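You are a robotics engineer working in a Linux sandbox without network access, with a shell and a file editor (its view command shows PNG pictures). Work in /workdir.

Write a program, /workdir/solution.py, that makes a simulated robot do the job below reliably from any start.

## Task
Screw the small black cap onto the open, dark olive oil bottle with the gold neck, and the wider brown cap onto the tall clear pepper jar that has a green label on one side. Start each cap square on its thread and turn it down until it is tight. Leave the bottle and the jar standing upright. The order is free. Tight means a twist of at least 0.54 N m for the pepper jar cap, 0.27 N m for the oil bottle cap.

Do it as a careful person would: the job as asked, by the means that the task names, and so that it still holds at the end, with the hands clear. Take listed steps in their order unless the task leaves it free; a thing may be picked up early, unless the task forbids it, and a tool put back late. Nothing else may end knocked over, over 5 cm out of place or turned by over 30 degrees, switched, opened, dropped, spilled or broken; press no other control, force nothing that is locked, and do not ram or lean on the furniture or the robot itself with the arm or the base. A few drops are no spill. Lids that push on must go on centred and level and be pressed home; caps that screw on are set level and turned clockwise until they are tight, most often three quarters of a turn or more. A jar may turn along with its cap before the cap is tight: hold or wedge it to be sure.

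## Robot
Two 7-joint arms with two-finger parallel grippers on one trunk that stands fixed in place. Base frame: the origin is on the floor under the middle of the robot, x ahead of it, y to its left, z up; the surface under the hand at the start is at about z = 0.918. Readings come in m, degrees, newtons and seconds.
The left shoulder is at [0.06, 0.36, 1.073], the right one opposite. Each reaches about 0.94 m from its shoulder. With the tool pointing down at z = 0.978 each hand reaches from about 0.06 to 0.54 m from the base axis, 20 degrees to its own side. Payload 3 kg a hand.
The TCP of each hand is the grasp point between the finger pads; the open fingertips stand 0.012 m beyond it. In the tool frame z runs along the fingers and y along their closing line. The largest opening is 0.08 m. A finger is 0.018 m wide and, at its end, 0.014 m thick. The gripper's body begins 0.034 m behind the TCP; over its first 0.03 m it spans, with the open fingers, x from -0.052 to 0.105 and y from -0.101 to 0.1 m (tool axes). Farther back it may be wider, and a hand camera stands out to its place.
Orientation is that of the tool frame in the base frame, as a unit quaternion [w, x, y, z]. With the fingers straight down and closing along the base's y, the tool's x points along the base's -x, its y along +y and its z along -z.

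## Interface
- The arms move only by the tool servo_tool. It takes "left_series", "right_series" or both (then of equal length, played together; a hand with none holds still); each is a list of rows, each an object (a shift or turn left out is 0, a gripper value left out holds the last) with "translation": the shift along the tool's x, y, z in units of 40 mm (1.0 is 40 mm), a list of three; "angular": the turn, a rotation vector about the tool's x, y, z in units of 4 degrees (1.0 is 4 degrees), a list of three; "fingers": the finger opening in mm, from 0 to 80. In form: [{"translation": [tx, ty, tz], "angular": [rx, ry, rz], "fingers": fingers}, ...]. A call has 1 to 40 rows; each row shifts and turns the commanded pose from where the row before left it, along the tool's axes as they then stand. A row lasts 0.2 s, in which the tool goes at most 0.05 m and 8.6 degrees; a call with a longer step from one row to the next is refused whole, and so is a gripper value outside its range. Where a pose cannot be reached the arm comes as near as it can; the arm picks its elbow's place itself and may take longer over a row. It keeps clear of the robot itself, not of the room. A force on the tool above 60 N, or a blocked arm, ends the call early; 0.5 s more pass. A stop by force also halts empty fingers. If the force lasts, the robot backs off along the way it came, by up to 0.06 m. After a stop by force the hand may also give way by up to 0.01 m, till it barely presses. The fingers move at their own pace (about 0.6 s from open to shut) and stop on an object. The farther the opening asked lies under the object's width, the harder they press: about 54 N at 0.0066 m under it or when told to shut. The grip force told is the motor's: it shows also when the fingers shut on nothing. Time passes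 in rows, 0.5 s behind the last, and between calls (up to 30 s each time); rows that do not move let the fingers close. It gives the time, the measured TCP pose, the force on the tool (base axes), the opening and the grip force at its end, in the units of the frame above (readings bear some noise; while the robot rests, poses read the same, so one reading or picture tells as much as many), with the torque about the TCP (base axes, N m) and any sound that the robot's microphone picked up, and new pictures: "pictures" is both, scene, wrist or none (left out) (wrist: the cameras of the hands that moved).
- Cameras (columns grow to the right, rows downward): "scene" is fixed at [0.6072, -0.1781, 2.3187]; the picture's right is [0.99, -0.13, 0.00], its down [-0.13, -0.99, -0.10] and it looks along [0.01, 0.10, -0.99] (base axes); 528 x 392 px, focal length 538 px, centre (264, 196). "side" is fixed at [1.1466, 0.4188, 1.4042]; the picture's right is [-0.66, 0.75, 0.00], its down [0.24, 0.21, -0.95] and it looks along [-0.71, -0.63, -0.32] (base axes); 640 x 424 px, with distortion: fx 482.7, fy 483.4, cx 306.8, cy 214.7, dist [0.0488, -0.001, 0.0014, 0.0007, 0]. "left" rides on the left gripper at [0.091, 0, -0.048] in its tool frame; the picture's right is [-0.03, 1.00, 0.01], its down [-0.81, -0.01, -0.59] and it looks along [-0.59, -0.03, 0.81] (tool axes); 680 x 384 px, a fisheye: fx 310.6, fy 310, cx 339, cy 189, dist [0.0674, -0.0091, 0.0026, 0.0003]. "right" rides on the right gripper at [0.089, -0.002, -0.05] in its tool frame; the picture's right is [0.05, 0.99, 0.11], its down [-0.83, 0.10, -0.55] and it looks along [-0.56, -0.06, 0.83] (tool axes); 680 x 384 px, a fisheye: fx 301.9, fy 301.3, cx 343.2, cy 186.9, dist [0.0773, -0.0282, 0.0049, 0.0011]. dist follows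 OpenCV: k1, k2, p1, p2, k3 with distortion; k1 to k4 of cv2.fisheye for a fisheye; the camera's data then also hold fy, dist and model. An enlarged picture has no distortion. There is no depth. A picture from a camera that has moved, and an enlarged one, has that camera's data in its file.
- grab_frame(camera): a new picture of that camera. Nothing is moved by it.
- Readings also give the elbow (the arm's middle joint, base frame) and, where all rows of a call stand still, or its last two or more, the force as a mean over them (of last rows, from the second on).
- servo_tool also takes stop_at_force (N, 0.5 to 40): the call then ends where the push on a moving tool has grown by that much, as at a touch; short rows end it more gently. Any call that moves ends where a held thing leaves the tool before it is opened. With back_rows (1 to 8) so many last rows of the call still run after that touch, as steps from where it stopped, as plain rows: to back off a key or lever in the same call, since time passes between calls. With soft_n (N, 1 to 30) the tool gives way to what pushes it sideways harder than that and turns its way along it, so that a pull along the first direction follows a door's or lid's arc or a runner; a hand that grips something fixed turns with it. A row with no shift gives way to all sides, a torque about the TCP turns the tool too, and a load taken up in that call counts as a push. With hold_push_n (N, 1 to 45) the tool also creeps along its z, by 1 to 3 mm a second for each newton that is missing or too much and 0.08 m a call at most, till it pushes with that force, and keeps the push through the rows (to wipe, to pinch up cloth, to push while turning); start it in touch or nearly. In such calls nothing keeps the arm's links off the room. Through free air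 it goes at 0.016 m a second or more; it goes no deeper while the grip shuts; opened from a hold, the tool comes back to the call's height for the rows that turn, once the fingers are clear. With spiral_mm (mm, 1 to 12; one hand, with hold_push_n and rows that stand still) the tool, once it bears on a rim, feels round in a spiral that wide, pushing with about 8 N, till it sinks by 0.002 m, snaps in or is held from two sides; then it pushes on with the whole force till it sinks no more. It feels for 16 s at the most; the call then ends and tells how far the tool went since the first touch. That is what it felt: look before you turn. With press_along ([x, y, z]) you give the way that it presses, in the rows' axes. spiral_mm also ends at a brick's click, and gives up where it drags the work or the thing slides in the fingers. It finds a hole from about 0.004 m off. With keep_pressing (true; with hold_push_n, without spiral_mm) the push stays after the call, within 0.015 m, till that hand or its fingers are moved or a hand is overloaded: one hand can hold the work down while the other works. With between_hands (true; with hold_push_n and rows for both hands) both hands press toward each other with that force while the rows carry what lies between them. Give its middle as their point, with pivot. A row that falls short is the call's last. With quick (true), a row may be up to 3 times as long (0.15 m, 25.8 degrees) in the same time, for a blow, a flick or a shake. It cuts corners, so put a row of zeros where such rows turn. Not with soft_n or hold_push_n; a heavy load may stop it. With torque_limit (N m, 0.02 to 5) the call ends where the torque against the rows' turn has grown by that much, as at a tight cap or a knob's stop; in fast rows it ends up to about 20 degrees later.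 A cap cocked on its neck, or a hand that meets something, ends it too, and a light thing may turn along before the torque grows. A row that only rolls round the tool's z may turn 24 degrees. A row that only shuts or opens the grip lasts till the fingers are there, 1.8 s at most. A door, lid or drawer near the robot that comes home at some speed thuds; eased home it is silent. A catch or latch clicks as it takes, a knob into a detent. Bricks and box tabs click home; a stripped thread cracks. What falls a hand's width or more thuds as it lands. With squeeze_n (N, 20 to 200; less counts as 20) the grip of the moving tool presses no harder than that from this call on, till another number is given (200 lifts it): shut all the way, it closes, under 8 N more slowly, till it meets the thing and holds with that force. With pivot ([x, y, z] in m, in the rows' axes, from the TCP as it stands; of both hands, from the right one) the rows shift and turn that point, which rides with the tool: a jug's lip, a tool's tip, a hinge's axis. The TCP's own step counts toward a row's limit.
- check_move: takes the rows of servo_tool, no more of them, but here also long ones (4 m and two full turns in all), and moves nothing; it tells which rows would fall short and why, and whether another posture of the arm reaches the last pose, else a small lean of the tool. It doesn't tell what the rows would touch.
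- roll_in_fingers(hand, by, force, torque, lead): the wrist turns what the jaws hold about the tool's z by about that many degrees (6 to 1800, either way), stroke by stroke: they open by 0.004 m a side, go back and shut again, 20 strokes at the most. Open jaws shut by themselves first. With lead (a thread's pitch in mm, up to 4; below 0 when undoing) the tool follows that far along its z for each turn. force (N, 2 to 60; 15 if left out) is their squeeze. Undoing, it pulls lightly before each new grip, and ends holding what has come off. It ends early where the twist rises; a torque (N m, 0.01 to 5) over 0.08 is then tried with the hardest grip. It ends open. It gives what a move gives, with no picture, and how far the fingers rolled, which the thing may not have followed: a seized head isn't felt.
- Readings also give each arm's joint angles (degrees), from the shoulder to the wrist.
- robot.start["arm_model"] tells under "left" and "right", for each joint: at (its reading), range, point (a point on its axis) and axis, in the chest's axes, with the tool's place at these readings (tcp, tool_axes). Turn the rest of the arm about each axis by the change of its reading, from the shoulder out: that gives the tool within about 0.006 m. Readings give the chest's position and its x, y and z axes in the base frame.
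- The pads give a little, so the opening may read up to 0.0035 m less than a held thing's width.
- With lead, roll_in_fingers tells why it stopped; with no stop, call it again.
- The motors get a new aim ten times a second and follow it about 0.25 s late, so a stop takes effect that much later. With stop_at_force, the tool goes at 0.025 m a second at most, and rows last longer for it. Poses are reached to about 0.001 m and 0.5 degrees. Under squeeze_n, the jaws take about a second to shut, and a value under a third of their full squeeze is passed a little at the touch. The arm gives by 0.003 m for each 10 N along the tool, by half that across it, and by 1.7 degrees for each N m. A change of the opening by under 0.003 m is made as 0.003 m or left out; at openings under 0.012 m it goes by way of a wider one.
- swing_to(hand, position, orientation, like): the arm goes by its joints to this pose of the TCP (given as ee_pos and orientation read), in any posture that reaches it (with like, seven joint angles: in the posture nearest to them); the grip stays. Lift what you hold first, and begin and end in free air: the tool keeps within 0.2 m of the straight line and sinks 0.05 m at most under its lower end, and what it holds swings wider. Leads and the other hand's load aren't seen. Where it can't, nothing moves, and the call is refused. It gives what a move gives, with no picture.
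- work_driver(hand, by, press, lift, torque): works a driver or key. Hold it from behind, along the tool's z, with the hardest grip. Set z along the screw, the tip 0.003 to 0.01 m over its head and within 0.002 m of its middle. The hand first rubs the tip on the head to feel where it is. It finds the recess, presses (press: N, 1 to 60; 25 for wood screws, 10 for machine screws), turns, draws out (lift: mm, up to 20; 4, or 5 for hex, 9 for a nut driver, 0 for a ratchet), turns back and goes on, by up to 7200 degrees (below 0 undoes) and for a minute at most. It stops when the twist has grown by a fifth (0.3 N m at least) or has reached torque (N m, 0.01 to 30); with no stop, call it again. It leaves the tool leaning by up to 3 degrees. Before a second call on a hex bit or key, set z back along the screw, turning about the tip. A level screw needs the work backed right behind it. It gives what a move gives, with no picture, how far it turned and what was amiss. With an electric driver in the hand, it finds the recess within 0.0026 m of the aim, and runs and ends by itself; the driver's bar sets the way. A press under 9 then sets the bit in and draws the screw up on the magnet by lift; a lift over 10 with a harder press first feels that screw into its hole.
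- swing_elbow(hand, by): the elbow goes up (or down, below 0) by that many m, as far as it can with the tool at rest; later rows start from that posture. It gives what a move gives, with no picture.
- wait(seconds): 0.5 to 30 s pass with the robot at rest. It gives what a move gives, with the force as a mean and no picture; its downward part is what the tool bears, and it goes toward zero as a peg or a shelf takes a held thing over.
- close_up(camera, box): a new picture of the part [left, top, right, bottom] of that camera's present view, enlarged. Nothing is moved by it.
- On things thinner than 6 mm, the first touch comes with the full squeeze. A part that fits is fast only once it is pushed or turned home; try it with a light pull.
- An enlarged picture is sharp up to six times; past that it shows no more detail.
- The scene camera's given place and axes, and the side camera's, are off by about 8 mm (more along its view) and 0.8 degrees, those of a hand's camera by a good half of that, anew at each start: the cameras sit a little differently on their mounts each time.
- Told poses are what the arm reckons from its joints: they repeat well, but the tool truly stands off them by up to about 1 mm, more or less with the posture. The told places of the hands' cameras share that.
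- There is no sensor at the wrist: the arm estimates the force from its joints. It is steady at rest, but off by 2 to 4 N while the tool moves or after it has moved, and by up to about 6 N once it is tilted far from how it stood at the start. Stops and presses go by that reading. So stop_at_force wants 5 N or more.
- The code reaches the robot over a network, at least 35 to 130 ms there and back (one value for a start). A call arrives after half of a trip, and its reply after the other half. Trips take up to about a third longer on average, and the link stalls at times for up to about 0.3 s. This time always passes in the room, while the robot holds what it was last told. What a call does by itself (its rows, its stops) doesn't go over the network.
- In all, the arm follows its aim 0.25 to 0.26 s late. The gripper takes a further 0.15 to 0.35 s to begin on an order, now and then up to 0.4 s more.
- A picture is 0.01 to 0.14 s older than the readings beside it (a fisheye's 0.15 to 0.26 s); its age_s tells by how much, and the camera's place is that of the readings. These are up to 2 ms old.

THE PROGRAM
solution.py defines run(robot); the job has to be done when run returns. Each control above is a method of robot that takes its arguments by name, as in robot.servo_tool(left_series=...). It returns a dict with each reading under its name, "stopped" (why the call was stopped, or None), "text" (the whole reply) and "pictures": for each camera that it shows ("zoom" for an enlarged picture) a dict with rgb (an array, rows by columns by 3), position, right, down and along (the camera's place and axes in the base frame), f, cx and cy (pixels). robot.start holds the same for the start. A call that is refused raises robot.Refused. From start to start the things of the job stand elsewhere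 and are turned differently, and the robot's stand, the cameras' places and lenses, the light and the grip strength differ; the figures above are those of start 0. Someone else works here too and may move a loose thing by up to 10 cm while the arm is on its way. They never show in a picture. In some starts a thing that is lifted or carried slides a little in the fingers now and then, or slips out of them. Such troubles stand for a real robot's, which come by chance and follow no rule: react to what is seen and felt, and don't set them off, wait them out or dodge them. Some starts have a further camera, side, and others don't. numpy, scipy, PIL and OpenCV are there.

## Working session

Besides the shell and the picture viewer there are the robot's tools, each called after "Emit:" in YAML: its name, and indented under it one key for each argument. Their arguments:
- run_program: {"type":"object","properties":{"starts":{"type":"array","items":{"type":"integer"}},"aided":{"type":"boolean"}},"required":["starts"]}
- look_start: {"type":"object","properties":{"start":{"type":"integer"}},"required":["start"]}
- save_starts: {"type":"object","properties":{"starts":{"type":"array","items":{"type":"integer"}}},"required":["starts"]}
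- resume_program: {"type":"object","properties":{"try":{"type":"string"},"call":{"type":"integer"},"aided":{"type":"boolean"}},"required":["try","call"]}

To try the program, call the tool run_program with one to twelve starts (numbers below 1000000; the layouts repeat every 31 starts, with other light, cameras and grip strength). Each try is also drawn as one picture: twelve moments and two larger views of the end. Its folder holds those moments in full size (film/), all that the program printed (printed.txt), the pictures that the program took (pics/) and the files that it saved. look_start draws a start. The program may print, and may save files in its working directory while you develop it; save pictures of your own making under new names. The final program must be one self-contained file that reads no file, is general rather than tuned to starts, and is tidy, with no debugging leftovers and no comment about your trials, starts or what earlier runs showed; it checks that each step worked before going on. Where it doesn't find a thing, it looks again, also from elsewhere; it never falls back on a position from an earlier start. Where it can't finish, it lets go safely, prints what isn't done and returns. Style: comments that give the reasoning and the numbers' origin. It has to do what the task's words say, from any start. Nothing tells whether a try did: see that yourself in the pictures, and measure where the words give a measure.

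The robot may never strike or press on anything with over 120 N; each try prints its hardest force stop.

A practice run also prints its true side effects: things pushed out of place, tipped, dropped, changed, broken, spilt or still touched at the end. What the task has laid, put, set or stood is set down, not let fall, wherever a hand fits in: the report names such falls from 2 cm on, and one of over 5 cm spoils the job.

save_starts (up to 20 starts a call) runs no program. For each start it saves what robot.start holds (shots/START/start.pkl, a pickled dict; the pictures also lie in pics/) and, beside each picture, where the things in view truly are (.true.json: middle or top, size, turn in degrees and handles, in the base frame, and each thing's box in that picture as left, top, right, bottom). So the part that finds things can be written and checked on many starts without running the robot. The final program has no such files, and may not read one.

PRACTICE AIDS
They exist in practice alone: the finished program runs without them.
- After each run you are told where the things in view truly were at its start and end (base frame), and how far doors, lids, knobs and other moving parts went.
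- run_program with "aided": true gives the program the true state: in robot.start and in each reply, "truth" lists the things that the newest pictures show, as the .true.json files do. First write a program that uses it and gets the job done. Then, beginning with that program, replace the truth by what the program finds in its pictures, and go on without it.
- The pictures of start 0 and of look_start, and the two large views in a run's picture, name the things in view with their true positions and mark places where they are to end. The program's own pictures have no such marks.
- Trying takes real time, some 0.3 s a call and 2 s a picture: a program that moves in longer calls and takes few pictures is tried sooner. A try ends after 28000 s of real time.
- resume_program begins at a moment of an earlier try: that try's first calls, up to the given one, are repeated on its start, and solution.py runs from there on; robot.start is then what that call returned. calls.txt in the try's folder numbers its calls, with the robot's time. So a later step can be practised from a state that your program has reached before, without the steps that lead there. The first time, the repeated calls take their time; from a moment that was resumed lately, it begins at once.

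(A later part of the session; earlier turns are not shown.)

```bash
cd /workdir && cat src/10_head.py src/60_rig.py && cat dev/p_rel.py && cat dev/ed.py && cat build.sh
```

```text
"""Screw the two loose caps onto the olive oil bottle and the pepper jar.

The hand cameras first survey the counter: that calibrates their mounts, finds the four things and
maps what stands round them.  Then, for each vessel: carry it to a spot that both arms can work
at (only if they cannot where it stands), set its cap on, hold its body with one hand while the
other turns the cap to its stop, and put it back.  Every pose is chosen from many candidates by
its clearance and its joint margins, and every thing is measured afresh before it is touched.

Lengths are in metres and angles in degrees unless a name says otherwise.
"""
import copy
import itertools
from contextlib import contextmanager, suppress

import cv2
import numpy as np
from scipy import ndimage, sparse
from scipy.interpolate import interp1d
from scipy.optimize import least_squares
from scipy.sparse.csgraph import dijkstra
from scipy.spatial import cKDTree
from scipy.spatial.distance import cdist
from scipy.spatial.transform import Rotation

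HANDS = ("left", "right")
OTHER = {"left": "right", "right": "left"}
UP = np.array([0.0, 0.0, 1.0])


class Trouble(Exception):
    """A step did not work; the caller lets go, looks again and makes a new plan."""


# ---------------------------------------------------------------------------------------------
# Small geometry.  Everything broadcasts over leading axes, so thousands of poses go at once.
# ---------------------------------------------------------------------------------------------

def dot(a, b):
    return np.einsum("...i,...i->...", a, b)


def norm(v):
    return np.sqrt(dot(v, v))


def unit(v):
    return v / (norm(v)[..., None] + 1e-12)


def vec(*parts):
    return np.stack(np.broadcast_arrays(*parts), -1).astype(float)


def wrap(angle, period=360):
    return (angle + period / 2) % period - period / 2


def heading(yaw):
    return vec(np.cos(np.radians(yaw)), np.sin(np.radians(yaw)), 0)


def bearing(v):
    return np.degrees(np.arctan2(v[..., 1], v[..., 0]))


def turned(v, axis, angle):
    c, s = np.cos(np.radians(angle))[..., None], np.sin(np.radians(angle))[..., None]
    return v * c + np.cross(axis, v) * s + axis * dot(axis, v)[..., None] * (1 - c)


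def tool_axes(yaw, pitch, flip=1):
    """Tool frame with a level closing line, pointing to `yaw` and `pitch` under the horizon.

    With flip = 1 the camera is on the lower (or rear) side, with flip = -1 opposite.
    """
    yaw, pitch, flip = np.broadcast_arrays(yaw, pitch, flip)
    y = heading(yaw + 90.0)
    z = turned(heading(yaw), y, pitch)
    y = y * flip[..., None]
    return np.stack([np.cross(y, z), y, z], -1)


# ---------------------------------------------------------------------------------------------
# The robot
# ---------------------------------------------------------------------------------------------

class Rig:
    """The robot's controls in terms of poses in the room, with its latest readings."""

    def __init__(self, robot):
        self.robot, self.now = robot, dict(robot.start)
        self.mounts = {hand: np.zeros(6) for hand in HANDS}

    def call(self, control, **arguments):
        try:
            self.now.update(getattr(self.robot, control)(**arguments))
        except self.robot.Refused as refusal:
            raise Trouble(f"{control} was refused: {refusal}") from refusal
        return self.now["stopped"]

    def read(self, hand, name):
        return np.array(self.now[f"{hand}_{name}"], float)

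    def pose(self, hand):
        return self.read(hand, "ee_pos"), Rotation.from_quat(np.roll(self.read(hand, "orientation"), -1)).as_matrix()

    def body(self, hand):
        return body(hand, self.read(hand, "joint angles"), self.read(hand, "finger_gap"))

    def twist(self, hand, axis):
        """The torque between this hand and the other, about the upright through the point `axis`."""
        own, other = (self.read(arm, "torque") + np.cross(self.read(arm, "ee_pos") - axis, self.read(arm, "ft_force"))
                      for arm in (hand, OTHER[hand]))
        return (own - other)[2] / 2

    def view(self, hand, arms):
        """The hand's newest picture, without the parts that those arms cover."""
        view = View(self.now["pictures"][hand], hand, self.pose(hand))
        view.remount(self.mounts[hand])
        for arm in arms:
            view.hide(*self.body(arm))
        return view

    def fresh_view(self, hand):
        self.call("wait", seconds=0.5)  # a picture is up to 0.26 s old: it must be of the arm at rest
        self.call("grab_frame", camera=hand)
        return self.view(hand, [hand])

    @staticmethod
    def row_count(start, end, step, turn):
        angle = np.degrees(Rotation.from_matrix(start[1].T @ end[1]).magnitude())
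        return 1 + int(max(norm(end[0] - start[0]) / step, angle / turn))

    @staticmethod
    def rows(start, end, count):
        """servo_tool's rows (40 mm and 4 degrees a unit, in tool axes) for one straight move."""
        turn = Rotation.from_matrix(start[1].T @ end[1]).as_rotvec() / count
        return [{"translation": ((end[0] - start[0]) @ start[1] @ Rotation.from_rotvec(k * turn).as_matrix()
                                 / count / 0.04).tolist(),
                 "angular": (np.degrees(turn) / 4).tolist()} for k in range(count)]

    def move(self, hand, *poses, step=0.015, turn=6.0, **stops):
        """Go straight through the poses, by so much a row; tells whether one of `stops` ended it."""
        rows = []
        for leg in zip((self.pose(hand),) + poses, poses):
            rows += self.rows(*leg, self.row_count(*leg, step, turn))
        for first in range(0, len(rows), 40):
            if self.call("servo_tool", **{f"{hand}_series": rows[first:first + 40]}, **stops):
                if stops:
                    return True
                raise Trouble(f"the {hand} arm was stopped: {self.now['stopped']}")
        if norm(self.pose(hand)[0] - poses[-1][0]) > 0.01:
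            raise Trouble(f"the {hand} arm fell short")
        return False

    def shift(self, hand, by, **options):
        tcp, tool = self.pose(hand)
        return self.move(hand, (tcp + by, tool), **options)

    def swing(self, hand, route):
        """In legs short enough that swing_to has no need to leave the straight way in the joints."""
        for start, end in zip(route, route[1:]):
            stations = np.linspace(start, end, 2 + int(norm((end - start) * JOINT_WEIGHT) / 35))
            for before, q in zip(stations, stations[1:]):
                tcp, tool = tool_pose(hand, q)
                try:
                    self.call("swing_to", hand=hand, position=tcp.tolist(), like=q.tolist(),
                              orientation=np.roll(Rotation.from_matrix(tool).as_quat(), 1).tolist())
                except Trouble:  # refused: the same way by rows, with the elbow left to the robot
                    self.move(hand, *zip(*tool_pose(hand, np.linspace(before, q, 6)[1:])))
                if self.now["stopped"]:
                    raise Trouble(f"the {hand} arm was stopped: {self.now['stopped']}")

    def fingers(self, hand, opening):
        self.call("servo_tool", **{f"{hand}_series": [{"fingers": 1000 * opening}]})

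    def holds(self, hand, width):
        """The pads give 3.5 mm, and the jar's two widths are 4 mm either side of their mean."""
        return abs(self.read(hand, "finger_gap") - width) < 0.008 and self.read(hand, "gripper_force") > 10




def run(robot):
    rig = Rig(robot); hand = 'left'
    def tr(tag):
        v = rig.fresh_view(hand); T = {t['name']: t for t in rig.now['truth']}; c, j = T.get('pepper jar cap'), T.get('pepper jar')
        d = np.array(c['centre']) - j['centre']
        print(tag, 'off', (d * 1000).round(), 'tilt', c['tilt'], j['tilt'], 'yaw', c['yaw'], 'z %.4f' % rig.pose(hand)[0][2], rig.read(hand, 'ft_force'), rig.read(hand, 'torque'))
    rig.fingers(hand, .066); rig.fingers(hand, .08); tr('open')
def sub(name,*pairs):
    p='/workdir/src/'+name; s=open(p).read()
    for old,new in zip(pairs[::2],pairs[1::2]):
        if isinstance(old,tuple): i=s.index(old[0]); old=s[i:s.index(old[1],i)]
        assert s.count(old)==1,(name,old[:60],s.count(old)); s=s.replace(old,new)
    open(p,'w').write(s)
#!/bin/sh
cd /workdir; cat src/*.py > solution.py
[ "$1" = trace ] && cat dev/trace.py >> solution.py
python -m py_compile solution.py; wc -l solution.py
```

```bash
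cd /workdir && cat src/20_arm.py src/30_camera.py src/35_things.py
```

```text
# ---------------------------------------------------------------------------------------------
# The arms.  Lengths and ranges are those of robot.start["arm_model"]; the left arm is the mirror
# image of the right one.
# ---------------------------------------------------------------------------------------------

UPPER_ARM, ELBOW_OFFSET, FOREARM, WRIST_OFFSET, WRIST_TO_TCP = 0.316, 0.0825, 0.384, 0.088, 0.2071
LOW = np.array([-164.0, -99, -164, 36, -164, -33, -209])  # at 27 the elbow would be stretched
HIGH = np.array([164.0, 99, 164, 174, 164, 179, 119])
MIRROR = {"left": np.array([1.0, -1, 1]), "right": np.ones(3)}
SHOULDER = np.array([0.06, -0.36, 1.073])
MAST = np.array([-0.155, 0.0])  # the post between the arms, as the side camera shows it

# Spheres (x, y, z, radius) round the hand in tool axes, from the data sheet and side pictures.
HAND_SPHERES = np.array(
    [(0, y, -0.053, 0.023) for y in (-0.082, -0.055, -0.028, 0, 0.028, 0.055, 0.082)]  # palm
    + [(0, y, -0.082, 0.033) for y in (-0.075, -0.038, 0, 0.038, 0.075)]  # housing
    + [(-0.038, 0, -0.074, 0.021), (-0.038, 0, -0.095, 0.021)]  # box on its back
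    + [(0.091, 0, -0.056, 0.026), (0.06, 0, -0.085, 0.016)]  # camera and its stalk
    + [(0, y, -0.122, 0.036) for y in (-0.058, 0.058)]  # grip and plug on the flange
    + [(0, 0, z, 0.051) for z in (-0.135, -0.17, -0.205, -0.245)])  # last link
FINGER_SPHERES = 4  # these come first in body()
OUTER_SPHERES = np.r_[0, 2, 11, 15, 18, 22:41]  # those of body() that another arm would meet first


def links(hand, q):
    """Joint axes, elbow, wrist, TCP and tool axes for the postures q."""
    a1 = np.broadcast_to(UP, q.shape[:-1] + (3,))
    axes = [a1, heading(q[..., 0] + 90)]
    for joint in range(1, 6):
        axes.append(turned(axes[-2], axes[-1], q[..., joint]))
    _, _, a3, a4, a5, a6, z = axes
    elbow = SHOULDER + UPPER_ARM * a3 + ELBOW_OFFSET * np.cross(a4, a3)
    wrist = elbow - ELBOW_OFFSET * np.cross(a4, a5) + FOREARM * a5
    back = np.cross(a6, z)
    tcp = wrist - WRIST_OFFSET * back + WRIST_TO_TCP * z
    m = MIRROR[hand]
    x, z = turned(back, z, q[..., 6]) * m, z * m
    return np.stack(axes, -2) * m, elbow * m, wrist * m, tcp * m, np.stack([x, np.cross(z, x), z], -1)


def tool_pose(hand, q):
    return links(hand, q)[3:]


def body(hand, q, gap=0.08):
    """Centres and radii of spheres that cover fingers, hand and arm, in that order."""
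    axes, elbow, wrist, tcp, tool = links(hand, q)
    _, a2, a3, a4, a5, side, _ = np.moveaxis(axes, -2, 0)  # the forearm bows out along the sixth axis
    shoulder = SHOULDER * MIRROR[hand]
    fingers = [(0, s * (gap / 2 + y), z, r) for s in (-1, 1)
               for y, z, r in ((0.007, 0.002, 0.012), (0.016, -0.021, 0.015))]
    local = np.vstack([fingers, HAND_SPHERES])
    arm = [(wrist, 0.058), (wrist + 0.075 * side, 0.06),
           ((wrist + tcp - WRIST_TO_TCP * tool[..., 2]) / 2, 0.055)]
    arm += [(wrist - along * a5 + out * side, r) for along, out, r in
            ((0.07, 0.08, 0.05), (0.13, 0.07, 0.045), (0.19, 0.03, 0.06), (0.25, 0, 0.062), (0.31, 0, 0.065))]
    arm += [(elbow + out * a4, 0.068) for out in (-0.05, 0.05)]
    arm += [(shoulder + along * a3, 0.07) for along in (0.27, 0.19, 0.11)]
    arm += [(shoulder + out * a2, 0.07) for out in (-0.06, 0.06)]
    centres = np.concatenate([tcp[..., None, :] + local[:, :3] @ np.swapaxes(tool, -1, -2),
                              np.stack([c for c, _ in arm], -2)], -2)
    return centres, np.r_[local[:, 3], [r for _, r in arm]]


def postures(hand, tcp, tool, step=8):
    """All postures for n poses, with the last joint in steps: (index of the pose, angles).

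    The last joint's angle fixes the wrist, its distance fixes the elbow's bend, and the rest
    follows in closed form, with two branches at the wrist and two at the shoulder.
    """
    m = MIRROR[hand]
    index, q7 = (a.ravel() for a in np.meshgrid(np.arange(len(tool)), np.arange(LOW[6] + 3, HIGH[6], step)))
    z = (tool[..., 2] * m)[index]
    back = turned((tool[..., 0] * m)[index], z, -q7)
    wrist = np.broadcast_to(tcp * m, (len(tool), 3))[index] - SHOULDER - WRIST_TO_TCP * z + WRIST_OFFSET * back
    upper, fore = np.hypot(UPPER_ARM, ELBOW_OFFSET), np.hypot(FOREARM, ELBOW_OFFSET)
    near = (norm(wrist) < upper + fore) & (norm(wrist) > 0.2)
    index, q7, z, back, wrist = (a[near] for a in (index, q7, z, back, wrist))
    span, a6 = norm(wrist), np.cross(z, back)
    kinks = np.arctan2(ELBOW_OFFSET, [UPPER_ARM, FOREARM])
    q4 = np.pi - np.arccos((upper ** 2 + fore ** 2 - span ** 2) / (2 * upper * fore)) + kinks.sum()
    cone = np.arccos((fore ** 2 + span ** 2 - upper ** 2) / (2 * fore * span)) + kinks[1]
    u, v = -dot(wrist, back), dot(wrist, z)
    ratio = span * np.cos(cone) / np.hypot(u, v)
    found = []
    for wrist_branch, shoulder_branch in itertools.product((1, -1), repeat=2):
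        q6 = np.arctan2(u, v) + wrist_branch * np.arccos(np.clip(ratio, -1, 1))
        a5 = turned(z, a6, -np.degrees(q6))
        a4 = unit(np.cross(wrist, a5))
        a3 = turned(a5, a4, -np.degrees(q4))
        q1 = bearing(shoulder_branch * a3)
        a2 = heading(q1 + 90)
        rest = vec(shoulder_branch * np.arccos(np.clip(a3[:, 2], -1, 1)),
                   np.arctan2(dot(np.cross(a2, a4), a3), dot(a2, a4)), q4,
                   np.arctan2(dot(np.cross(a4, a6), a5), dot(a4, a6)), q6)
        q = np.c_[q1, wrap(np.degrees(rest)), q7]
        ok = (abs(ratio) <= 1) & (slack(q) > 0)
        found.append((index[ok], q[ok]))
    return tuple(np.concatenate(part) for part in zip(*found))


def slack(q):
    """Degrees that are left to the nearest end of a joint's range."""
    return np.minimum(q - LOW, HIGH - q).min(-1)


def follow(hand, q, tcp, tool):
    """The posture in which a short straight move from q to a pose ends, and by how much it misses.

    servo_tool moves the joints about as little as it can, so this takes least-squares steps too.
    """
    handed = MIRROR[hand][1]
    shoulder = SHOULDER * MIRROR[hand]
    for last in (False, False, False, True):
        axes, elbow, wrist, now, now_tool = links(hand, q)
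        twist = np.cross(now_tool, tool, axis=-2).sum(-1) / 2
        if last:
            return q, norm(tcp - now) + 0.1 * norm(twist)
        levers = np.stack([now - shoulder] * 3 + [now - elbow, now - wrist, now - wrist, 0 * now], -2)
        jacobian = handed * np.concatenate([np.cross(axes, levers), axes], -1)
        error = np.concatenate([tcp - now, twist], -1)[..., None]
        step = jacobian @ np.linalg.solve(np.swapaxes(jacobian, -1, -2) @ jacobian + 1e-5 * np.eye(6), error)
        q = q + np.clip(np.degrees(step[..., 0]), -20, 20)


# ---------------------------------------------------------------------------------------------
# Cameras
# ---------------------------------------------------------------------------------------------

class View:
    """One picture of a hand's fisheye camera, with the poses of the camera and of the hand."""

    def __init__(self, picture, hand, hand_pose):
        self.hand, self.hand_pose = hand, hand_pose
        self.rgb = np.ascontiguousarray(picture["rgb"], np.uint8)
        self.size = np.array(self.rgb.shape[1::-1])
        self.focal = np.array([picture["f"], picture.get("fy", picture["f"])], float)
        self.centre = np.array([picture["cx"], picture["cy"]]) - 0.5  # as a pixel index
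        self.fisheye = list(map(float, picture["dist"]))
        axes = np.array([picture["right"], picture["down"], picture["along"]], float).T
        self.told = np.array(picture["position"], float), Rotation.from_matrix(axes).as_matrix()
        self.pos, self.axes = self.told
        # The picture without its grain; the fourth channel is 0 where the robot hides the room.
        self.soft = cv2.GaussianBlur(np.float32(np.dstack([self.rgb, np.ones(self.rgb.shape[:2])])), (0, 0), 0.7)
        self.free = self.soft[..., 3]

    def remount(self, mount):
        """Correct the told pose by a shift (m) and a turn (rad), both in the camera's axes."""
        pos, axes = self.told
        self.pos = pos + axes @ mount[:3]
        self.axes = axes @ Rotation.from_rotvec(mount[3:]).as_matrix()

    def in_tool_frame(self):
        """The same picture with the hand as the world, and nothing hidden."""
        view, (tcp, tool) = copy.deepcopy(self), self.hand_pose
        view.pos, view.axes, view.soft[..., 3] = (self.pos - tcp) @ tool, tool.T @ self.axes, 1
        return view

    def project(self, points):
        kind = points.dtype.type  # single precision stays single: it is three times as fast
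        x, y, z = np.tensordot(kind(self.axes), points - kind(self.pos), (0, -1))
        r = np.sqrt(x * x + y * y + 1e-14)
        t = np.minimum(np.arctan2(r, z), 1.5)
        k, t2 = self.fisheye, t * t
        scale = t / r * (1 + t2 * (k[0] + t2 * (k[1] + t2 * (k[2] + t2 * k[3]))))
        (fx, fy), (cx, cy) = self.focal.tolist(), self.centre.tolist()
        return np.stack([x * scale * fx + cx, y * scale * fy + cy], -1)

    def local_rays(self, pixels):
        flat = (np.asarray(pixels, float) - self.centre) / self.focal
        if flat.size:
            flat = cv2.fisheye.undistortPoints(flat.reshape(-1, 1, 2), np.eye(3),
                                               np.array(self.fisheye)).reshape(flat.shape)
        return unit(vec(flat[..., 0], flat[..., 1], 1))

    def rays(self, pixels):
        return self.local_rays(pixels) @ self.axes.T

    def hide(self, centres, radii):
        """Mark what the robot's spheres cover, and the fisheye's dark corners, as unseen."""
        step = 4
        rows, cols = np.mgrid[0:self.size[1]:step, 0:self.size[0]:step] + (step - 1) / 2
        rays = self.rays(vec(cols, rows))
        to = centres - self.pos
        apart = norm(to) > radii + 0.015  # leaves out the spheres of the camera's own housing
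        edge = np.sqrt(dot(to, to)[apart] - radii[apart] ** 2)
        free = (rays @ to[apart].T < edge).all(-1) & (rays @ self.axes[:, 2] > np.cos(0.98))
        self.free *= cv2.resize(free.astype(np.float32), tuple(map(int, self.size)))


def sample(image, pixels):
    """Bilinear values of a float image at any array of pixels; 0 outside of it."""
    flat = np.asarray(pixels, np.float32).reshape(-1, 2)
    padded = np.pad(flat, ((0, 1024 - len(flat) % 1024), (0, 0))).reshape(-1, 1024, 2)
    values = cv2.remap(image, padded, None, cv2.INTER_LINEAR)
    return values.reshape(-1, *image.shape[2:])[:len(flat)].reshape(pixels.shape[:-1] + image.shape[2:])


# ---------------------------------------------------------------------------------------------
# The four things.  Their nominal measures were taken with the hand cameras and the jaws; how large
# they truly are is measured against those.  An outline is an array of edge pieces, each with four
# vectors: its place, its direction, the way to its inside, and the mix of red, green and blue that
# is higher inside than outside.
# ---------------------------------------------------------------------------------------------

GRID = vec(*np.mgrid[-3:4, -3:4].reshape(2, -1), 0)
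THREAD = 270  # degrees from a thread's start to its end: the task's three quarters of a turn
LEAD = 0.0036 / 360  # how far the caps sink for each degree
SLIDE = 0.022  # room that is left under a load, in case it slides: the length of a finger's pad
DARK, WHITE, GOLD, GREEN = np.array([(-1, -1, -1), (1, 1, 1), (3, 1, -3), (-4, 2.5, -1)]) / 3


def pieces(place, direction, inward, tint):
    return np.stack(np.broadcast_arrays(place, direction, inward, tint), -2).reshape(-1, 4, 3)


def line(start, end, inward, tint, count):
    start, end = np.array(start, float), np.array(end, float)
    return pieces(start + (end - start) * (np.arange(count)[:, None] + 0.5) / count,
                  unit(end - start), inward, tint)


def section(x, y, corner, count):
    """Points evenly round a rounded rectangle (or circle), and the outward normals there."""
    out = heading(np.linspace(0.25, 360.25, 721))
    points = corner * out + np.sign(out) * (x - corner, y - corner, 0)
    run = np.r_[0, np.cumsum(norm(np.diff(points, axis=0)))]
    even = interp1d(run, np.c_[points, out], axis=0)(np.linspace(0, run[-1], count, endpoint=False))
    return even[:, :3], even[:, 3:]


def ring(eye, shape, height, inward, tint, rim=True):
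    """A section with its inside above (1) or below (-1).  A rim is an outline where just one of
    its two faces is turned to the eye; a painted line shows on the near side."""
    points, out = shape
    facing = dot(unit((eye - points) * (1, 1, 0)), out)
    near_side = (eye[2] - height) * inward > 0 or not rim
    return pieces(points + height * UP, vec(-out[:, 1], out[:, 0], 0), inward * UP - rim * out,
                  tint)[facing > 0.1 if near_side else facing < -0.1]


def flanks(eye, shape, low, high, tint, count):
    """The two upright lines along which the eye grazes a prism."""
    points, out = shape
    aside = wrap(bearing(eye - points) - bearing(eye))
    return np.vstack([line(points[i] + low * UP, points[i] + high * UP, -out[i], tint, count)
                      for i in (aside.argmin(), aside.argmax())])


def past(outline, eye, radius, *heights):
    """The pieces that level discs of that radius, on the axis at those heights, do not hide."""
    for height in heights:
        place = outline[:, 0]
        share = (height - place[:, 2]) / (eye[2] - place[:, 2])
        through = place + share[:, None] * (eye - place)
        outline = outline[(abs(share - 0.5) >= 0.5) | (norm(through[:, :2]) > radius)]
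    return outline


class Thing:
    """Something that stands upright; pos is the middle of its foot (None: not found)."""
    square = False
    any_contrast = 0  # what an edge counts for that is not of the expected colours
    doubts = 0  # looks that failed although it had not moved

    def __init__(self, name, *solids):
        """Each solid is a prism from the foot up: half its x, half its y, corner radius, top."""
        self.name, self.solids = name, solids
        self.pos, self.yaw = None, 0.0
        self.resize(1.0)

    def resize(self, size):
        (x, y, corner, _), self.size = self.solids[0], size
        self.radius, self.height = size * (np.hypot(x - corner, y - corner) + corner), size * self.solids[-1][3]

    def put(self, pos, yaw):
        self.pos, self.yaw = pos, yaw

    def distance(self, points):
        to = (points - self.pos) / self.size
        along, across = abs(to @ heading(self.yaw)), abs(to @ heading(self.yaw + 90))
        gaps = []
        for x, y, corner, top in self.solids:
            side = np.hypot(np.maximum(along - x + corner, 0), np.maximum(across - y + corner, 0)) - corner
            end = abs(to[..., 2] - top / 2) - top / 2
            gaps.append(np.hypot(np.maximum(side, 0), np.maximum(end, 0)))
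        return self.size * np.min(gaps, 0)

    def in_view(self, view, pos, yaw):
        """The outline in the room, as `view` would see it with the thing at that place."""
        spin = Rotation.from_euler("z", yaw, degrees=True).as_matrix()
        eye = (view.pos - pos) @ spin / self.size
        outline = self.outline(eye)
        outline = outline[abs(dot(unit(eye - outline[:, 0]), outline[:, 1])) < 0.98]  # else seen end on
        place, direction, inward = np.moveaxis(outline[:, :3] @ spin.T, 1, 0)
        place = pos + self.size * place
        across = unit(np.cross(place - view.pos, direction))
        return place, direction, across * np.sign(dot(across, inward))[:, None], outline[:, 3]

    def search(self, views, seeds):
        """The best few places near the seeds, by the contrast across the outline there."""
        shifts, tried = 0.005 * GRID, []
        for seed, yaw in itertools.product(seeds, np.arange(0.0, 360, 12) if self.square else [self.yaw]):
            score = 0
            for view in views:
                place, _, across, tint = self.in_view(view, seed, yaw)
                inner, outer = (sample(view.soft, view.project(place + side * across + shifts[:, None]))
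                                for side in (0.004, -0.004))
                contrast = dot(np.log((inner[..., :3] + 30) / (outer[..., :3] + 30)), tint)
                score = score + (np.tanh(contrast / 0.2) * inner[..., 3] * outer[..., 3]).mean(1)
            tried.append((score.max(), seed + shifts[score.argmax()], yaw))
        return [entry[1:] for entry in sorted(tried, key=lambda entry: -entry[0])[:4]]

    def edges(self, view, pos, yaw, span):
        """Outline points, rays to the strongest fitting edge within `span` of each, and the
        outline's direction; also the size of a pixel there, and how many points are in sight."""
        place, direction, across, tint = self.in_view(view, pos, yaw)
        pixel = norm(place - view.pos) / view.focal[0]
        steps = np.linspace(-1, 1, 41)
        reach = np.maximum(span, 3 * pixel)[:, None]
        probes = place[:, None] + (steps * reach)[..., None] * across[:, None]
        half = (np.maximum(0.7 * pixel[:, None], reach / 20) * across)[:, None]
        inner, outer = (sum(sample(view.soft, view.project(probes + side * half + along * direction[:, None]))
                            for along in (-0.0005, 0, 0.0005)) / 3 for side in (1, -1))
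        seen = np.minimum(inner, outer)[..., 3].min(1) > 0.5
        change = (inner - outer)[..., :3]
        rise = np.maximum(dot(change, tint[:, None]), self.any_contrast * norm(change))
        top = (rise * (1 - 0.5 * steps ** 2))[:, 1:-1].argmax(1) + 1
        before, peak, after = (rise[np.arange(len(top)), top + k] for k in (-1, 0, 1))
        found = seen & (peak > 2.5) & (abs(steps[top]) < 0.9)  # 2.5 grey levels are above the grain
        offset = steps[top] + 0.05 * np.clip((after - before) / (2 * abs(2 * peak - before - after) + 1e-6), -2, 2)
        rays = unit(place + offset[:, None] * reach * across - view.pos)
        return place[found], rays[found], direction[found], pixel[found], seen.sum()

    def fit(self, views, pos, yaw, z_spread):
        """Move the outline onto the pictures' edges: place, yaw and the share of it that fits.  That
        is taken from the best third of the views, since other things may hide it in the rest."""
        z = pos[2]
        for span in (0.006, 0.004, 0.002, 0.0015):
            found = [self.edges(view, pos, yaw, span) for view in views]
            place, rays, direction, pixel = (np.concatenate(part) for part in list(zip(*found))[:4])
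            if len(place) < 8:
                return pos, yaw, 0.0
            owner = np.repeat(range(len(views)), [len(f[0]) for f in found])
            eyes = np.array([view.pos for view in views])[owner]
            normal = unit(np.cross(rays, direction)) / np.hypot(0.5 * pixel, span / 6)[:, None]

            def misses(change):
                moved = turned(place - pos, UP, self.square * change[3]) + pos + change[:3]
                return dot(moved - eyes, normal)

            def costs(change):
                miss = misses(change)  # Cauchy's loss, so that foreign edges hardly pull
                return np.r_[np.sign(miss) * np.sqrt(np.log1p(miss ** 2)),
                             change / (0.01, 0.01, 0.01, 15), (pos[2] + change[2] - z) / z_spread]

            change = least_squares(costs, np.zeros(4), x_scale=(1e-3, 1e-3, 1e-3, 1)).x
            fitting = abs(misses(change)) < 2
            pos, yaw = pos + change[:3], yaw + self.square * change[3]
        shares = np.bincount(owner, fitting, len(views)) / [f[4] + 5 for f in found]
        best = np.sort(shares)[len(views) * 2 // 3:]
        return pos, yaw, best.mean() - self.any_contrast / 5  # that lets more fit by chance

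    def risen(self, view, pos, rises):
        """Its place, if it is either still at pos or higher by one of `rises`.  In one picture a
        small rise looks like a shift to the side, which is much less likely: a millimetre of that
        counts as 0.06 of the outline.  If in doubt, it has stayed."""
        fits = [self.fit([view], pos + rise * UP, self.yaw, 0.002 if rise else 0.0003) for rise in (0, *rises)]
        scores = [share - 60 * norm((place - pos)[:2]) for place, _, share in fits]
        return fits[np.argmax(scores) if max(scores) > scores[0] + 0.1 else 0][0]

    def locate(self, views, seeds, z_spread):
        """The best fit near the seeds; a square thing is then tried with each of its sides forward."""
        def best(starts):
            return max((self.fit(views, *start, z_spread) for start in starts), key=lambda fit: fit[2])

        pos, yaw, _ = best(self.search(views, seeds))
        return best((pos, yaw + turn) for turn in range(0, 360, 90 if self.square else 360))


class Cap(Thing):
    any_contrast = 0.4  # a lit side, or dark wood behind it, turns the contrast round
    grasp = hangs = None  # while it is in a hand: how it was picked, and its foot in tool axes

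    def __init__(self, name, radius, height):
        super().__init__(name, (radius, radius, radius, height))
        # Both edges are rounded off, so their outlines lie a little inside the wall's.
        self.wall, self.edge = (section(r, r, r, 36) for r in (radius, 0.975 * radius))
        self.opening = min(2 * radius + 0.024, 0.08)  # of the fingers, to come and go

    def sphere(self, pos):
        return pos[None] + self.height / 2 * UP, np.array([np.hypot(self.radius, self.height / 2)])

    def outline(self, eye):
        top = self.height / self.size
        return np.vstack([ring(eye, self.edge, 0, 1, DARK), ring(eye, self.edge, top - 0.0005, -1, DARK),
                          flanks(eye, self.wall, 0, top, DARK, 5)])


class Vessel(Thing):
    """seat is the height of the cap's lower edge once it sits on the thread, twist what the task
    calls tight (N m).  A grip is (height, how far the TCP stays short of the axis, width)."""
    home = None  # the place and yaw that it has to end at
    capped = tight = False
    wound = 0.0  # by how much its cap has been turned since it was set on
    failures = 0

    def at_home(self):
        """Within the task's 5 cm and 30 degrees, less what the measuring may be off by."""
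        return norm(self.pos - self.home[0]) < 0.04 and abs(wrap(self.yaw - self.home[1])) < 22

    def gauge(self, views, pos, yaw):
        """Size it and its cap by the outline that fits best with its foot at pos.  That is known to
        2 mm, so finer steps than 2 percent, or a change that gains little, would only add noise."""
        shares = {}
        for percent in range(-8, 9, 2):
            self.resize(1 + percent / 100)
            shares[self.size] = self.fit(views, pos, yaw, 1e-5)[2] + 0.08 * (percent == 0)
        for thing in (self, self.cap):
            thing.resize(max(shares, key=shares.get))

    def parts(self):
        return [self, self.cap] if self.capped else [self]

    def lifting_grips(self):
        """A cap bears the vessel only once it is screwed down."""
        top = [self.cap_grip] if self.tight else [] if self.capped else [self.mouth_grip]
        return top + self.neck_grips + self.body_grips[-1:]

    def cap_offset(self):
        return self.size * (self.seat - self.tight * THREAD * LEAD) * UP

    def put(self, pos, yaw):
        self.pos, self.yaw = pos, yaw
        if self.capped:
            self.cap.pos = pos + self.cap_offset()

    def outline(self, eye):
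        own = self.bare_outline(eye)
        if not self.capped:
            return own
        offset, (radius, _, _, height) = self.cap_offset() / self.size, self.cap.solids[0]
        cap = self.cap.outline(eye - offset)
        cap[:, 0] += offset
        own = own[own[:, 0, 2] < self.seat - 0.005]
        return np.vstack([past(own, eye, radius + 0.001, offset[2], offset[2] + height), cap])

    @contextmanager
    def imagined(self, pos, yaw, capped):
        """For planning: as if it stood there."""
        truly = self.pos, self.yaw, self.capped, self.cap.pos
        self.capped = capped
        self.put(pos, yaw)
        try:
            yield
        finally:
            self.pos, self.yaw, self.capped, self.cap.pos = truly


class Bottle(Vessel):
    seat, twist, square = 0.2305, 0.27, False
    body_grips = [(height, 0.003, 0.052) for height in (0.11, 0.135)]
    neck_grips, mouth_grip, cap_grip = [(0.208, 0, 0.0266)], (0.234, 0, 0.026), (0.24, 0, 0.0304)
    body, band, finish = (section(r, r, r, 72) for r in (0.0248, 0.0135, 0.0123))

    def __init__(self):
        super().__init__("oil bottle", (0.026, 0.026, 0.026, 0.16), (0.02, 0.02, 0.02, 0.178),
                         (0.0133, 0.0133, 0.0133, 0.243))
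        self.cap = Cap("black cap", 0.0152, 0.019)

    def bare_outline(self, eye):
        """Black body and finish, and the gold band between them; from right above, just the lip."""
        if unit(eye - self.height * UP)[2] > 0.96:
            return ring(eye, self.band, 0.239, -1, DARK)[::2]
        return np.vstack([
            ring(eye, self.body, 0, 1, DARK)[::6], flanks(eye, self.body, 0.005, 0.14, DARK, 6),
            ring(eye, self.band, 0.1927, 1, GOLD, rim=False)[::2],
            ring(eye, self.band, 0.2272, -1, GOLD, rim=False)[::2], flanks(eye, self.band, 0.193, 0.227, GOLD, 6),
            flanks(eye, self.finish, 0.228, 0.243, DARK, 4), ring(eye, self.finish, 0.243, -1, DARK)[::4]])


class Jar(Vessel):
    seat, twist, square = 0.179, 0.54, True
    body_grips = [(height, short, 0.068) for height in (0.105, 0.13) for short in (0.009, 0.015)]
    neck_grips, mouth_grip, cap_grip = [], (0.187, 0, 0.045), (0.192, 0, 0.0615)
    glass, corns = section(0.0303, 0.0345, 0.0125, 144), section(0.0285, 0.0315, 0.015, 24)
    shoulder = section(0.0293, 0.0325, 0.0175, 32)
    # Half the width, y at the sides and in the middle, lower and upper edge, colour.
    green, white = (0.027, -0.0314, -0.0356, 0.0315, 0.136, GREEN), (0.0182, 0.036, 0.036, 0.03, 0.13, WHITE)

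    def __init__(self):
        super().__init__("pepper jar", (0.032, 0.036, 0.012, 0.162), (0.022, 0.025, 0.012, 0.197))
        self.cap = Cap("brown cap", 0.0312, 0.024)

    def bare_outline(self, eye):
        """The glass, which is a little darker than what is behind it, most of all at the shoulder
        from above; the peppercorns in it; the green label; and, from its front, the white one."""
        parts = [flanks(eye, self.glass, 0.02, 0.15, DARK, 8), ring(eye, self.glass, 0.001, 1, DARK)[::7],
                 ring(eye, self.corns, 0.0173, -1, DARK)]
        if unit(eye - 0.166 * UP)[2] > 0.6:
            parts.append(ring(eye, self.shoulder, 0.166, -1, DARK))
        for x, y_side, y, low, high, tint in [self.green] + [self.white] * int(eye[1] > 0.04):
            if abs(eye[1] - y) > 0.12 * norm(eye - 0.08 * UP):  # else it is seen edge on
                parts += [line((s * x, y_side, low), (s * x, y_side, high), (-s, 0, 0), tint, 8) for s in (1, -1)]
                parts += [line((-0.016, y, z), (0.016, y, z), s * UP, tint, 6) for z, s in ((low, 1), (high, -1))]
        outline = np.vstack(parts)
        for x, _, y, low, high, _ in (self.green, self.white):  # they hide what is behind them
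            place = outline[:, 0]
            share = (y - place[:, 1]) / (eye[1] - place[:, 1])
            through = place + share[:, None] * (eye - place) - (0, y, (low + high) / 2)
            behind = (abs(share - 0.5) < 0.5) & (abs(y - place[:, 1]) > 0.005)
            outline = outline[~(behind & (abs(through) < (x + 0.001, 1, (high - low) / 2 + 0.003)).all(1))]
        return outline


def seeds_for(thing, points, counter):
    """Places where the room's edge points cluster like the thing's upper part, with none above."""
    heights = points[:, 2] - counter
    grid = np.mgrid[0.2:1.1:0.005, -0.8:0.8:0.005].reshape(2, -1).T

    def count(low, high, radius):
        layer = points[(low < heights) & (heights < high), :2]
        return cKDTree(layer).query_ball_point(grid, radius, return_length=True)

    low, top = 0.6 * thing.height - 0.02, thing.height + 0.015
    score = count(low, top, thing.radius + 0.005) / (
        count(low, top, thing.radius + 0.02) + 3 * count(top + 0.01, 1, 0.8 * thing.radius) + 60)
    seeds = []
    for _ in range(8):
        seeds.append(np.r_[grid[score.argmax()], counter])
        score[norm(grid - seeds[-1][:2]) < 0.025] = 0
    return seeds
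```

```bash
cd /workdir && cat src/37_calibrate.py src/40_room.py
```

```text
# ---------------------------------------------------------------------------------------------
# Calibration
# ---------------------------------------------------------------------------------------------

class Pads(Thing):
    """The dark pads of the wide open fingers, in the tool frame: outer edge, rear edge and tip."""

    def __init__(self):
        super().__init__("finger pads", (0.0091, 0.0495, 0, 0.0097))

    def outline(self, eye):
        (x, y, _, tip), rear = self.solids[0], -0.0049
        return np.vstack([part for s in (1, -1) for part in (
            line((x, s * y, rear + 0.001), (x, s * y, tip - 0.001), (0, -s, 0), DARK, 6),
            line((x - 0.003, s * y, rear), (0.001 - x, s * y, rear), (0, -s, 0), DARK, 6),
            line((x, s * 0.042, tip), (x, s * y, tip), -UP, DARK, 4))])


def calibrate(views):
    """Find how both cameras truly sit on their hands, and correct the views by it.

    The arm's poses are good to 1 mm but the mounts only to 5 mm and 0.5 degrees.  Rays to the
    same feature from two poses must meet, which fixes each camera's turn and, roughly, its place;
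    the finger pads in its pictures then fix the place to 0.2 mm.
    """
    sift = cv2.SIFT_create(1500, contrastThreshold=0.015)
    found = []
    for view in views:
        grey = cv2.cvtColor(view.rgb, cv2.COLOR_RGB2GRAY)
        mask = cv2.erode((view.free > 0.9).astype(np.uint8), np.ones((9, 9)))
        keys, codes = sift.detectAndCompute(np.sqrt(grey * 255.0).astype(np.uint8), mask)
        # SIFT doubles the picture first, which shifts its key points by a quarter pixel.
        found.append((view.local_rays(np.array([k.pt for k in keys]).reshape(-1, 2) - 0.25), codes))
    pairs = []
    for (i, (rays_i, codes_i)), (j, (rays_j, codes_j)) in itertools.combinations(enumerate(found), 2):
        if min(len(rays_i), len(rays_j)) > 2 and norm(views[i].pos - views[j].pos) > 0.04:
            pairs += [(i, j, rays_i[m.queryIdx], rays_j[m.trainIdx])
                      for m, second in cv2.BFMatcher().knnMatch(codes_i, codes_j, 2)
                      if m.distance < 0.75 * second.distance]
    if len(pairs) < 100:
        raise Trouble("the hand cameras show too little to be calibrated")
    first, second, ray_a, ray_b = map(np.array, zip(*pairs))

    def meet(mounts):
        for view in views:
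            view.remount(mounts.reshape(2, 6)[HANDS.index(view.hand)])
        pos, axes = np.array([v.pos for v in views]), np.array([v.axes for v in views])
        a, b = dot(axes[first], ray_a[:, None]), dot(axes[second], ray_b[:, None])
        base, n = pos[second] - pos[first], np.cross(a, b)
        miss = dot(base, n) / np.hypot(norm(np.cross(base, a)), norm(np.cross(base, b)))
        depth = dot(np.cross(base, b), n) / (dot(n, n) + 1e-12)
        return miss, depth

    def costs(mounts):
        miss = meet(mounts)[0][good] / scale
        off = [view.pos + view.axes @ tcps[view.hand] - view.hand_pose[0] for view in views if view.hand in tcps]
        return np.r_[miss / (1 + miss ** 2) ** 0.25, mounts / spread, np.ravel(off) / 5e-5]

    spread = np.tile([0.005] * 3 + [0.008] * 3, 2)
    mounts, tcps = np.zeros(12), {}  # tcps: where each camera sees its TCP, in its own axes
    for scale in (0.008, 0.003, 0.001, 0.001):  # radians; a pixel is about 0.003
        miss, depth = meet(mounts)
        good = (abs(miss) < 4 * scale) & (depth > 0.08)
        for hand in HANDS if scale < 0.002 else ():
            own = [view.in_tool_frame() for view in views if view.hand == hand]
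            tcp, _, share = Pads().fit(own, np.zeros(3), 0, 0.01)
            if share > 0.6:
                tcps[hand] = np.mean([(tcp - view.pos) @ view.axes for view in own], 0)
        mounts = least_squares(costs, mounts, x_scale=spread).x
    meet(mounts)
    return dict(zip(HANDS, mounts.reshape(2, 6)))


# ---------------------------------------------------------------------------------------------
# The room.  Its surfaces are too plain for ordinary stereo, but their edges can be matched.
# ---------------------------------------------------------------------------------------------

COUNTER = 0.918  # its rough height from the data sheet; the true one is measured


def shading(view):
    return np.log(cv2.GaussianBlur(view.rgb.astype(np.float32), (0, 0), 1.0) + 30)


def edge_field(view):
    """For each pixel the way (in the room) in which it gets brighter, with length 1 on an edge and
    0 off it; and rays and ways of the edge pixels alone."""
    gx, gy = (cv2.Sobel(shading(view), -1, *order) / 8 for order in ((1, 0), (0, 1)))
    channel = (gx ** 2 + gy ** 2).argmax(-1)[..., None]
    gx, gy = (np.take_along_axis(g, channel, -1) for g in (gx, gy))
    steep = np.hypot(gx, gy)[..., 0]
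    rays = view.rays(vec(*np.indices(steep.shape)[::-1])).astype(np.float32)
    ways = unit(gx * np.gradient(rays, axis=1) + gy * np.gradient(rays, axis=0))
    crest = (steep / (cv2.dilate(steep, np.ones((5, 5))) + 0.006)) ** 2  # 0.006: the grain's share
    field = np.dstack([ways * crest[..., None], np.ones_like(steep)]) * view.free[..., None]
    edges = cv2.Canny(np.int16(gx * 4000), np.int16(gy * 4000), 50, 100, L2gradient=True) * view.free > 250
    return field, rays[edges], ways[edges]


def edge_points(views):
    """Points on the room's edges: along each edge pixel's ray, the depth at which the nine nearest
    views show an edge that runs the same way."""
    fields = [edge_field(view) for view in views]
    depths = 1 / np.linspace(1 / 1.3, 1 / 0.16, 240, dtype=np.float32)  # steps of about a pixel

    def match(view, rays, ways):
        ray, depth = np.nonzero(abs(view.pos[2] + rays[:, 2:] * depths - 1.05) < 0.3)
        points, way = np.float32(view.pos) + rays[ray] * depths[depth, None], ways[ray]
        agree, seen = np.zeros((2, len(ray)), np.float32)
        for other in np.argsort([norm(v.pos - view.pos) for v in views])[1:10]:
            shown = sample(fields[other][0], views[other].project(points))
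            agree += np.maximum(dot(shown[:, :3], way), 0) ** 2
            seen += shown[:, 3]
        score = np.zeros((len(rays), len(depths)), np.float32)
        score[ray, depth] = agree / (seen + 2)
        best = score.argmax(1)
        rival = np.where(abs(np.arange(len(depths)) - best[:, None]) > 5, score, 0).max(1)
        sure = score.max(1) > np.maximum(0.13, rival / 0.7)
        return view.pos + rays[sure] * depths[best[sure], None]

    found, finders = [np.zeros((0, 3))], []
    for number, (_, rays, ways) in enumerate(fields):
        for first in range(0, len(rays), 3000):  # every third pixel, in lots that take little memory
            found.append(match(views[number], rays[first:first + 3000:3], ways[first:first + 3000:3]))
            finders += [number] * len(found[-1])
    points = np.vstack(found)
    # Chance matches scatter: keep what four views put within 12 mm.
    _, near = cKDTree(points).query(points, 24, distance_upper_bound=0.012)
    return points[(np.diff(np.sort(np.r_[finders, -1][near]), prepend=-1) > 0).sum(1) >= 4]


def solid(points, views):
    """The points without the ghosts that parallel lines make.  No view may show a plain patch where
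    a high point is; a low one may be hidden behind something plain in some.  Lone specks go too."""
    seen = plain = 0
    for view in views:
        rough = cv2.morphologyEx(shading(view), cv2.MORPH_GRADIENT, np.ones((7, 7))).max(-1)
        shown = sample(np.dstack([view.free, view.free * (rough < 0.08)]), view.project(points))
        seen, plain = seen + shown[:, 0], plain + shown[:, 1]
    points = points[plain < 0.5 + seen * np.interp(points[:, 2] - COUNTER, (0.13, 0.24), (0.3, 0))]
    return points[cKDTree(points).query(points, [20])[0][:, 0] < 0.05]


class Room:
    """What stands on the counter, as a map of heights, and where the counter is bare."""
    CELL = 0.01
    CELLS = vec(*np.mgrid[0:130, -100:100], 0) * CELL  # all that the arms can reach

    def __init__(self, views, points, counter, things):
        self.counter, self.things = counter, things
        self.cells = self.CELLS + counter * UP
        points = solid(points[np.min([thing.distance(points) for thing in things], 0) > 0.02], views)
        points = points[(points[:, 2] > counter - 0.03) & (abs(points[:, :2] - (0.72, 0)) < (0.56, 0.98)).all(1)]
        tops = np.full(self.cells.shape[:2], -1.0)
        np.maximum.at(tops, self.cell(points), points[:, 2] - counter)
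        self.heights = np.where(tops > 0.02, tops, 0)  # lower points are the counter's own edges
        # A glass lid shows only its rim, so what a rim encloses is taken to be a dome.
        inside, rim = ndimage.distance_transform_edt(self.heights == 0, self.CELL, return_indices=True)
        enclosed = ndimage.binary_fill_holes(self.heights > 0.06) & (self.heights[tuple(rim)] < 0.12)
        self.heights = np.where(enclosed, self.heights[tuple(rim)] + inside / 2, self.heights)
        levels = np.arange(62) * self.CELL
        self.gaps = ndimage.distance_transform_edt((levels > self.heights[..., None] + self.CELL / 2)
                                                   | (self.heights == 0)[..., None], self.CELL)
        # Bare counter has the colour that lies round the things, and no edge parts it from them.
        shown = np.array([sample(view.soft, view.project(self.cells)) for view in views])
        shown = np.ma.masked_where(np.repeat(shown[..., 3:] < 0.99, 3, -1), np.log(shown[..., :3] + 10))
        beside = np.min([norm(self.cells - thing.pos) for thing in things], 0) < 0.15
        beside &= ndimage.distance_transform_edt(self.heights == 0) > 3
        change = np.ma.median(shown - np.ma.median(shown[:, beside], 1)[:, None, None], 0).filled(9)
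        plain = (abs(change.mean(-1)) < 0.4) & (np.ptp(change, axis=-1) < 0.14)
        patches, _ = ndimage.label(plain & (ndimage.distance_transform_edt(tops < -0.5) > 1.5))
        bare = np.isin(patches, patches[beside & (patches > 0)])
        self.bare = ndimage.distance_transform_edt(bare, self.CELL)  # how far it goes on all round

    def cell(self, points):
        return tuple(np.round((points - self.cells[0, 0])[..., :2].T / self.CELL).astype(int))

    def distance(self, points, but=(), trim=0):
        """From the points to whatever stands on the counter.  Edge points scatter, which makes
        what is on the map about 10 mm too thick; `trim` takes that off."""
        gaps = ndimage.map_coordinates(self.gaps, np.moveaxis(points - self.cells[0, 0], -1, 0) / self.CELL,
                                       order=1, mode="nearest")
        return np.min([gaps + trim] + [thing.distance(points) for thing in self.things if thing not in but], 0)

    def ways(self, vessel, lift, *ends):
        """The cost of carrying the vessel to each cell with its foot that high, and a function that
        gives the way to a place.  Ways keep off what is higher, and more so off what the hand could
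        strike; only next to the start and to `ends` may they be as tight as it is there."""
        heights = self.heights.copy()
        for thing in self.things:
            if thing is not vessel and not (thing is vessel.cap and vessel.capped):
                under = norm((self.cells - thing.pos)[..., :2]) < thing.radius
                heights[under] = np.maximum(heights[under], thing.height)
        gap = ndimage.distance_transform_edt(heights < lift - SLIDE, self.CELL) - vessel.radius
        tall = ndimage.distance_transform_edt(heights < lift + 0.18, self.CELL)
        start = self.cell(vessel.pos)
        toll = 1 + (0.025 / np.maximum(gap, 0.004)) ** 2 + (0.1 / np.maximum(tall, 0.02)) ** 2
        least = np.min([np.minimum(gap[self.cell(end)] - 0.004 + norm(self.cells - end) / 5, 0.006)
                        for end in (vessel.pos, *ends)], 0)
        toll = np.where(gap < least, 1e6, toll).ravel()
        number = np.arange(toll.size).reshape(gap.shape)
        steps = [step for step in itertools.product((-1, 0, 1), repeat=2) if any(step)]
        source = np.tile(number[1:-1, 1:-1].ravel(), 8)
        target = np.concatenate([np.roll(number, step, (0, 1))[1:-1, 1:-1].ravel() for step in steps])
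        length = np.repeat(norm(np.array(steps)) * self.CELL, len(source) // 8)
        graph = sparse.csr_matrix((toll[target] * length, (source, target)), (toll.size,) * 2)
        cost, before = dijkstra(graph, indices=number[start], return_predecessors=True)

        def way(place):
            chain = [number[self.cell(place)]]
            while before[chain[-1]] >= 0:
                chain.append(before[chain[-1]])
            points = np.vstack([vessel.pos, self.cells.reshape(-1, 3)[chain[-2:0:-1]], place])
            middle = ndimage.gaussian_filter1d(points, 1.5, axis=0, mode="nearest")[2:-2:3]
            return np.vstack([vessel.pos, middle, place])

        return cost.reshape(gap.shape), way
```

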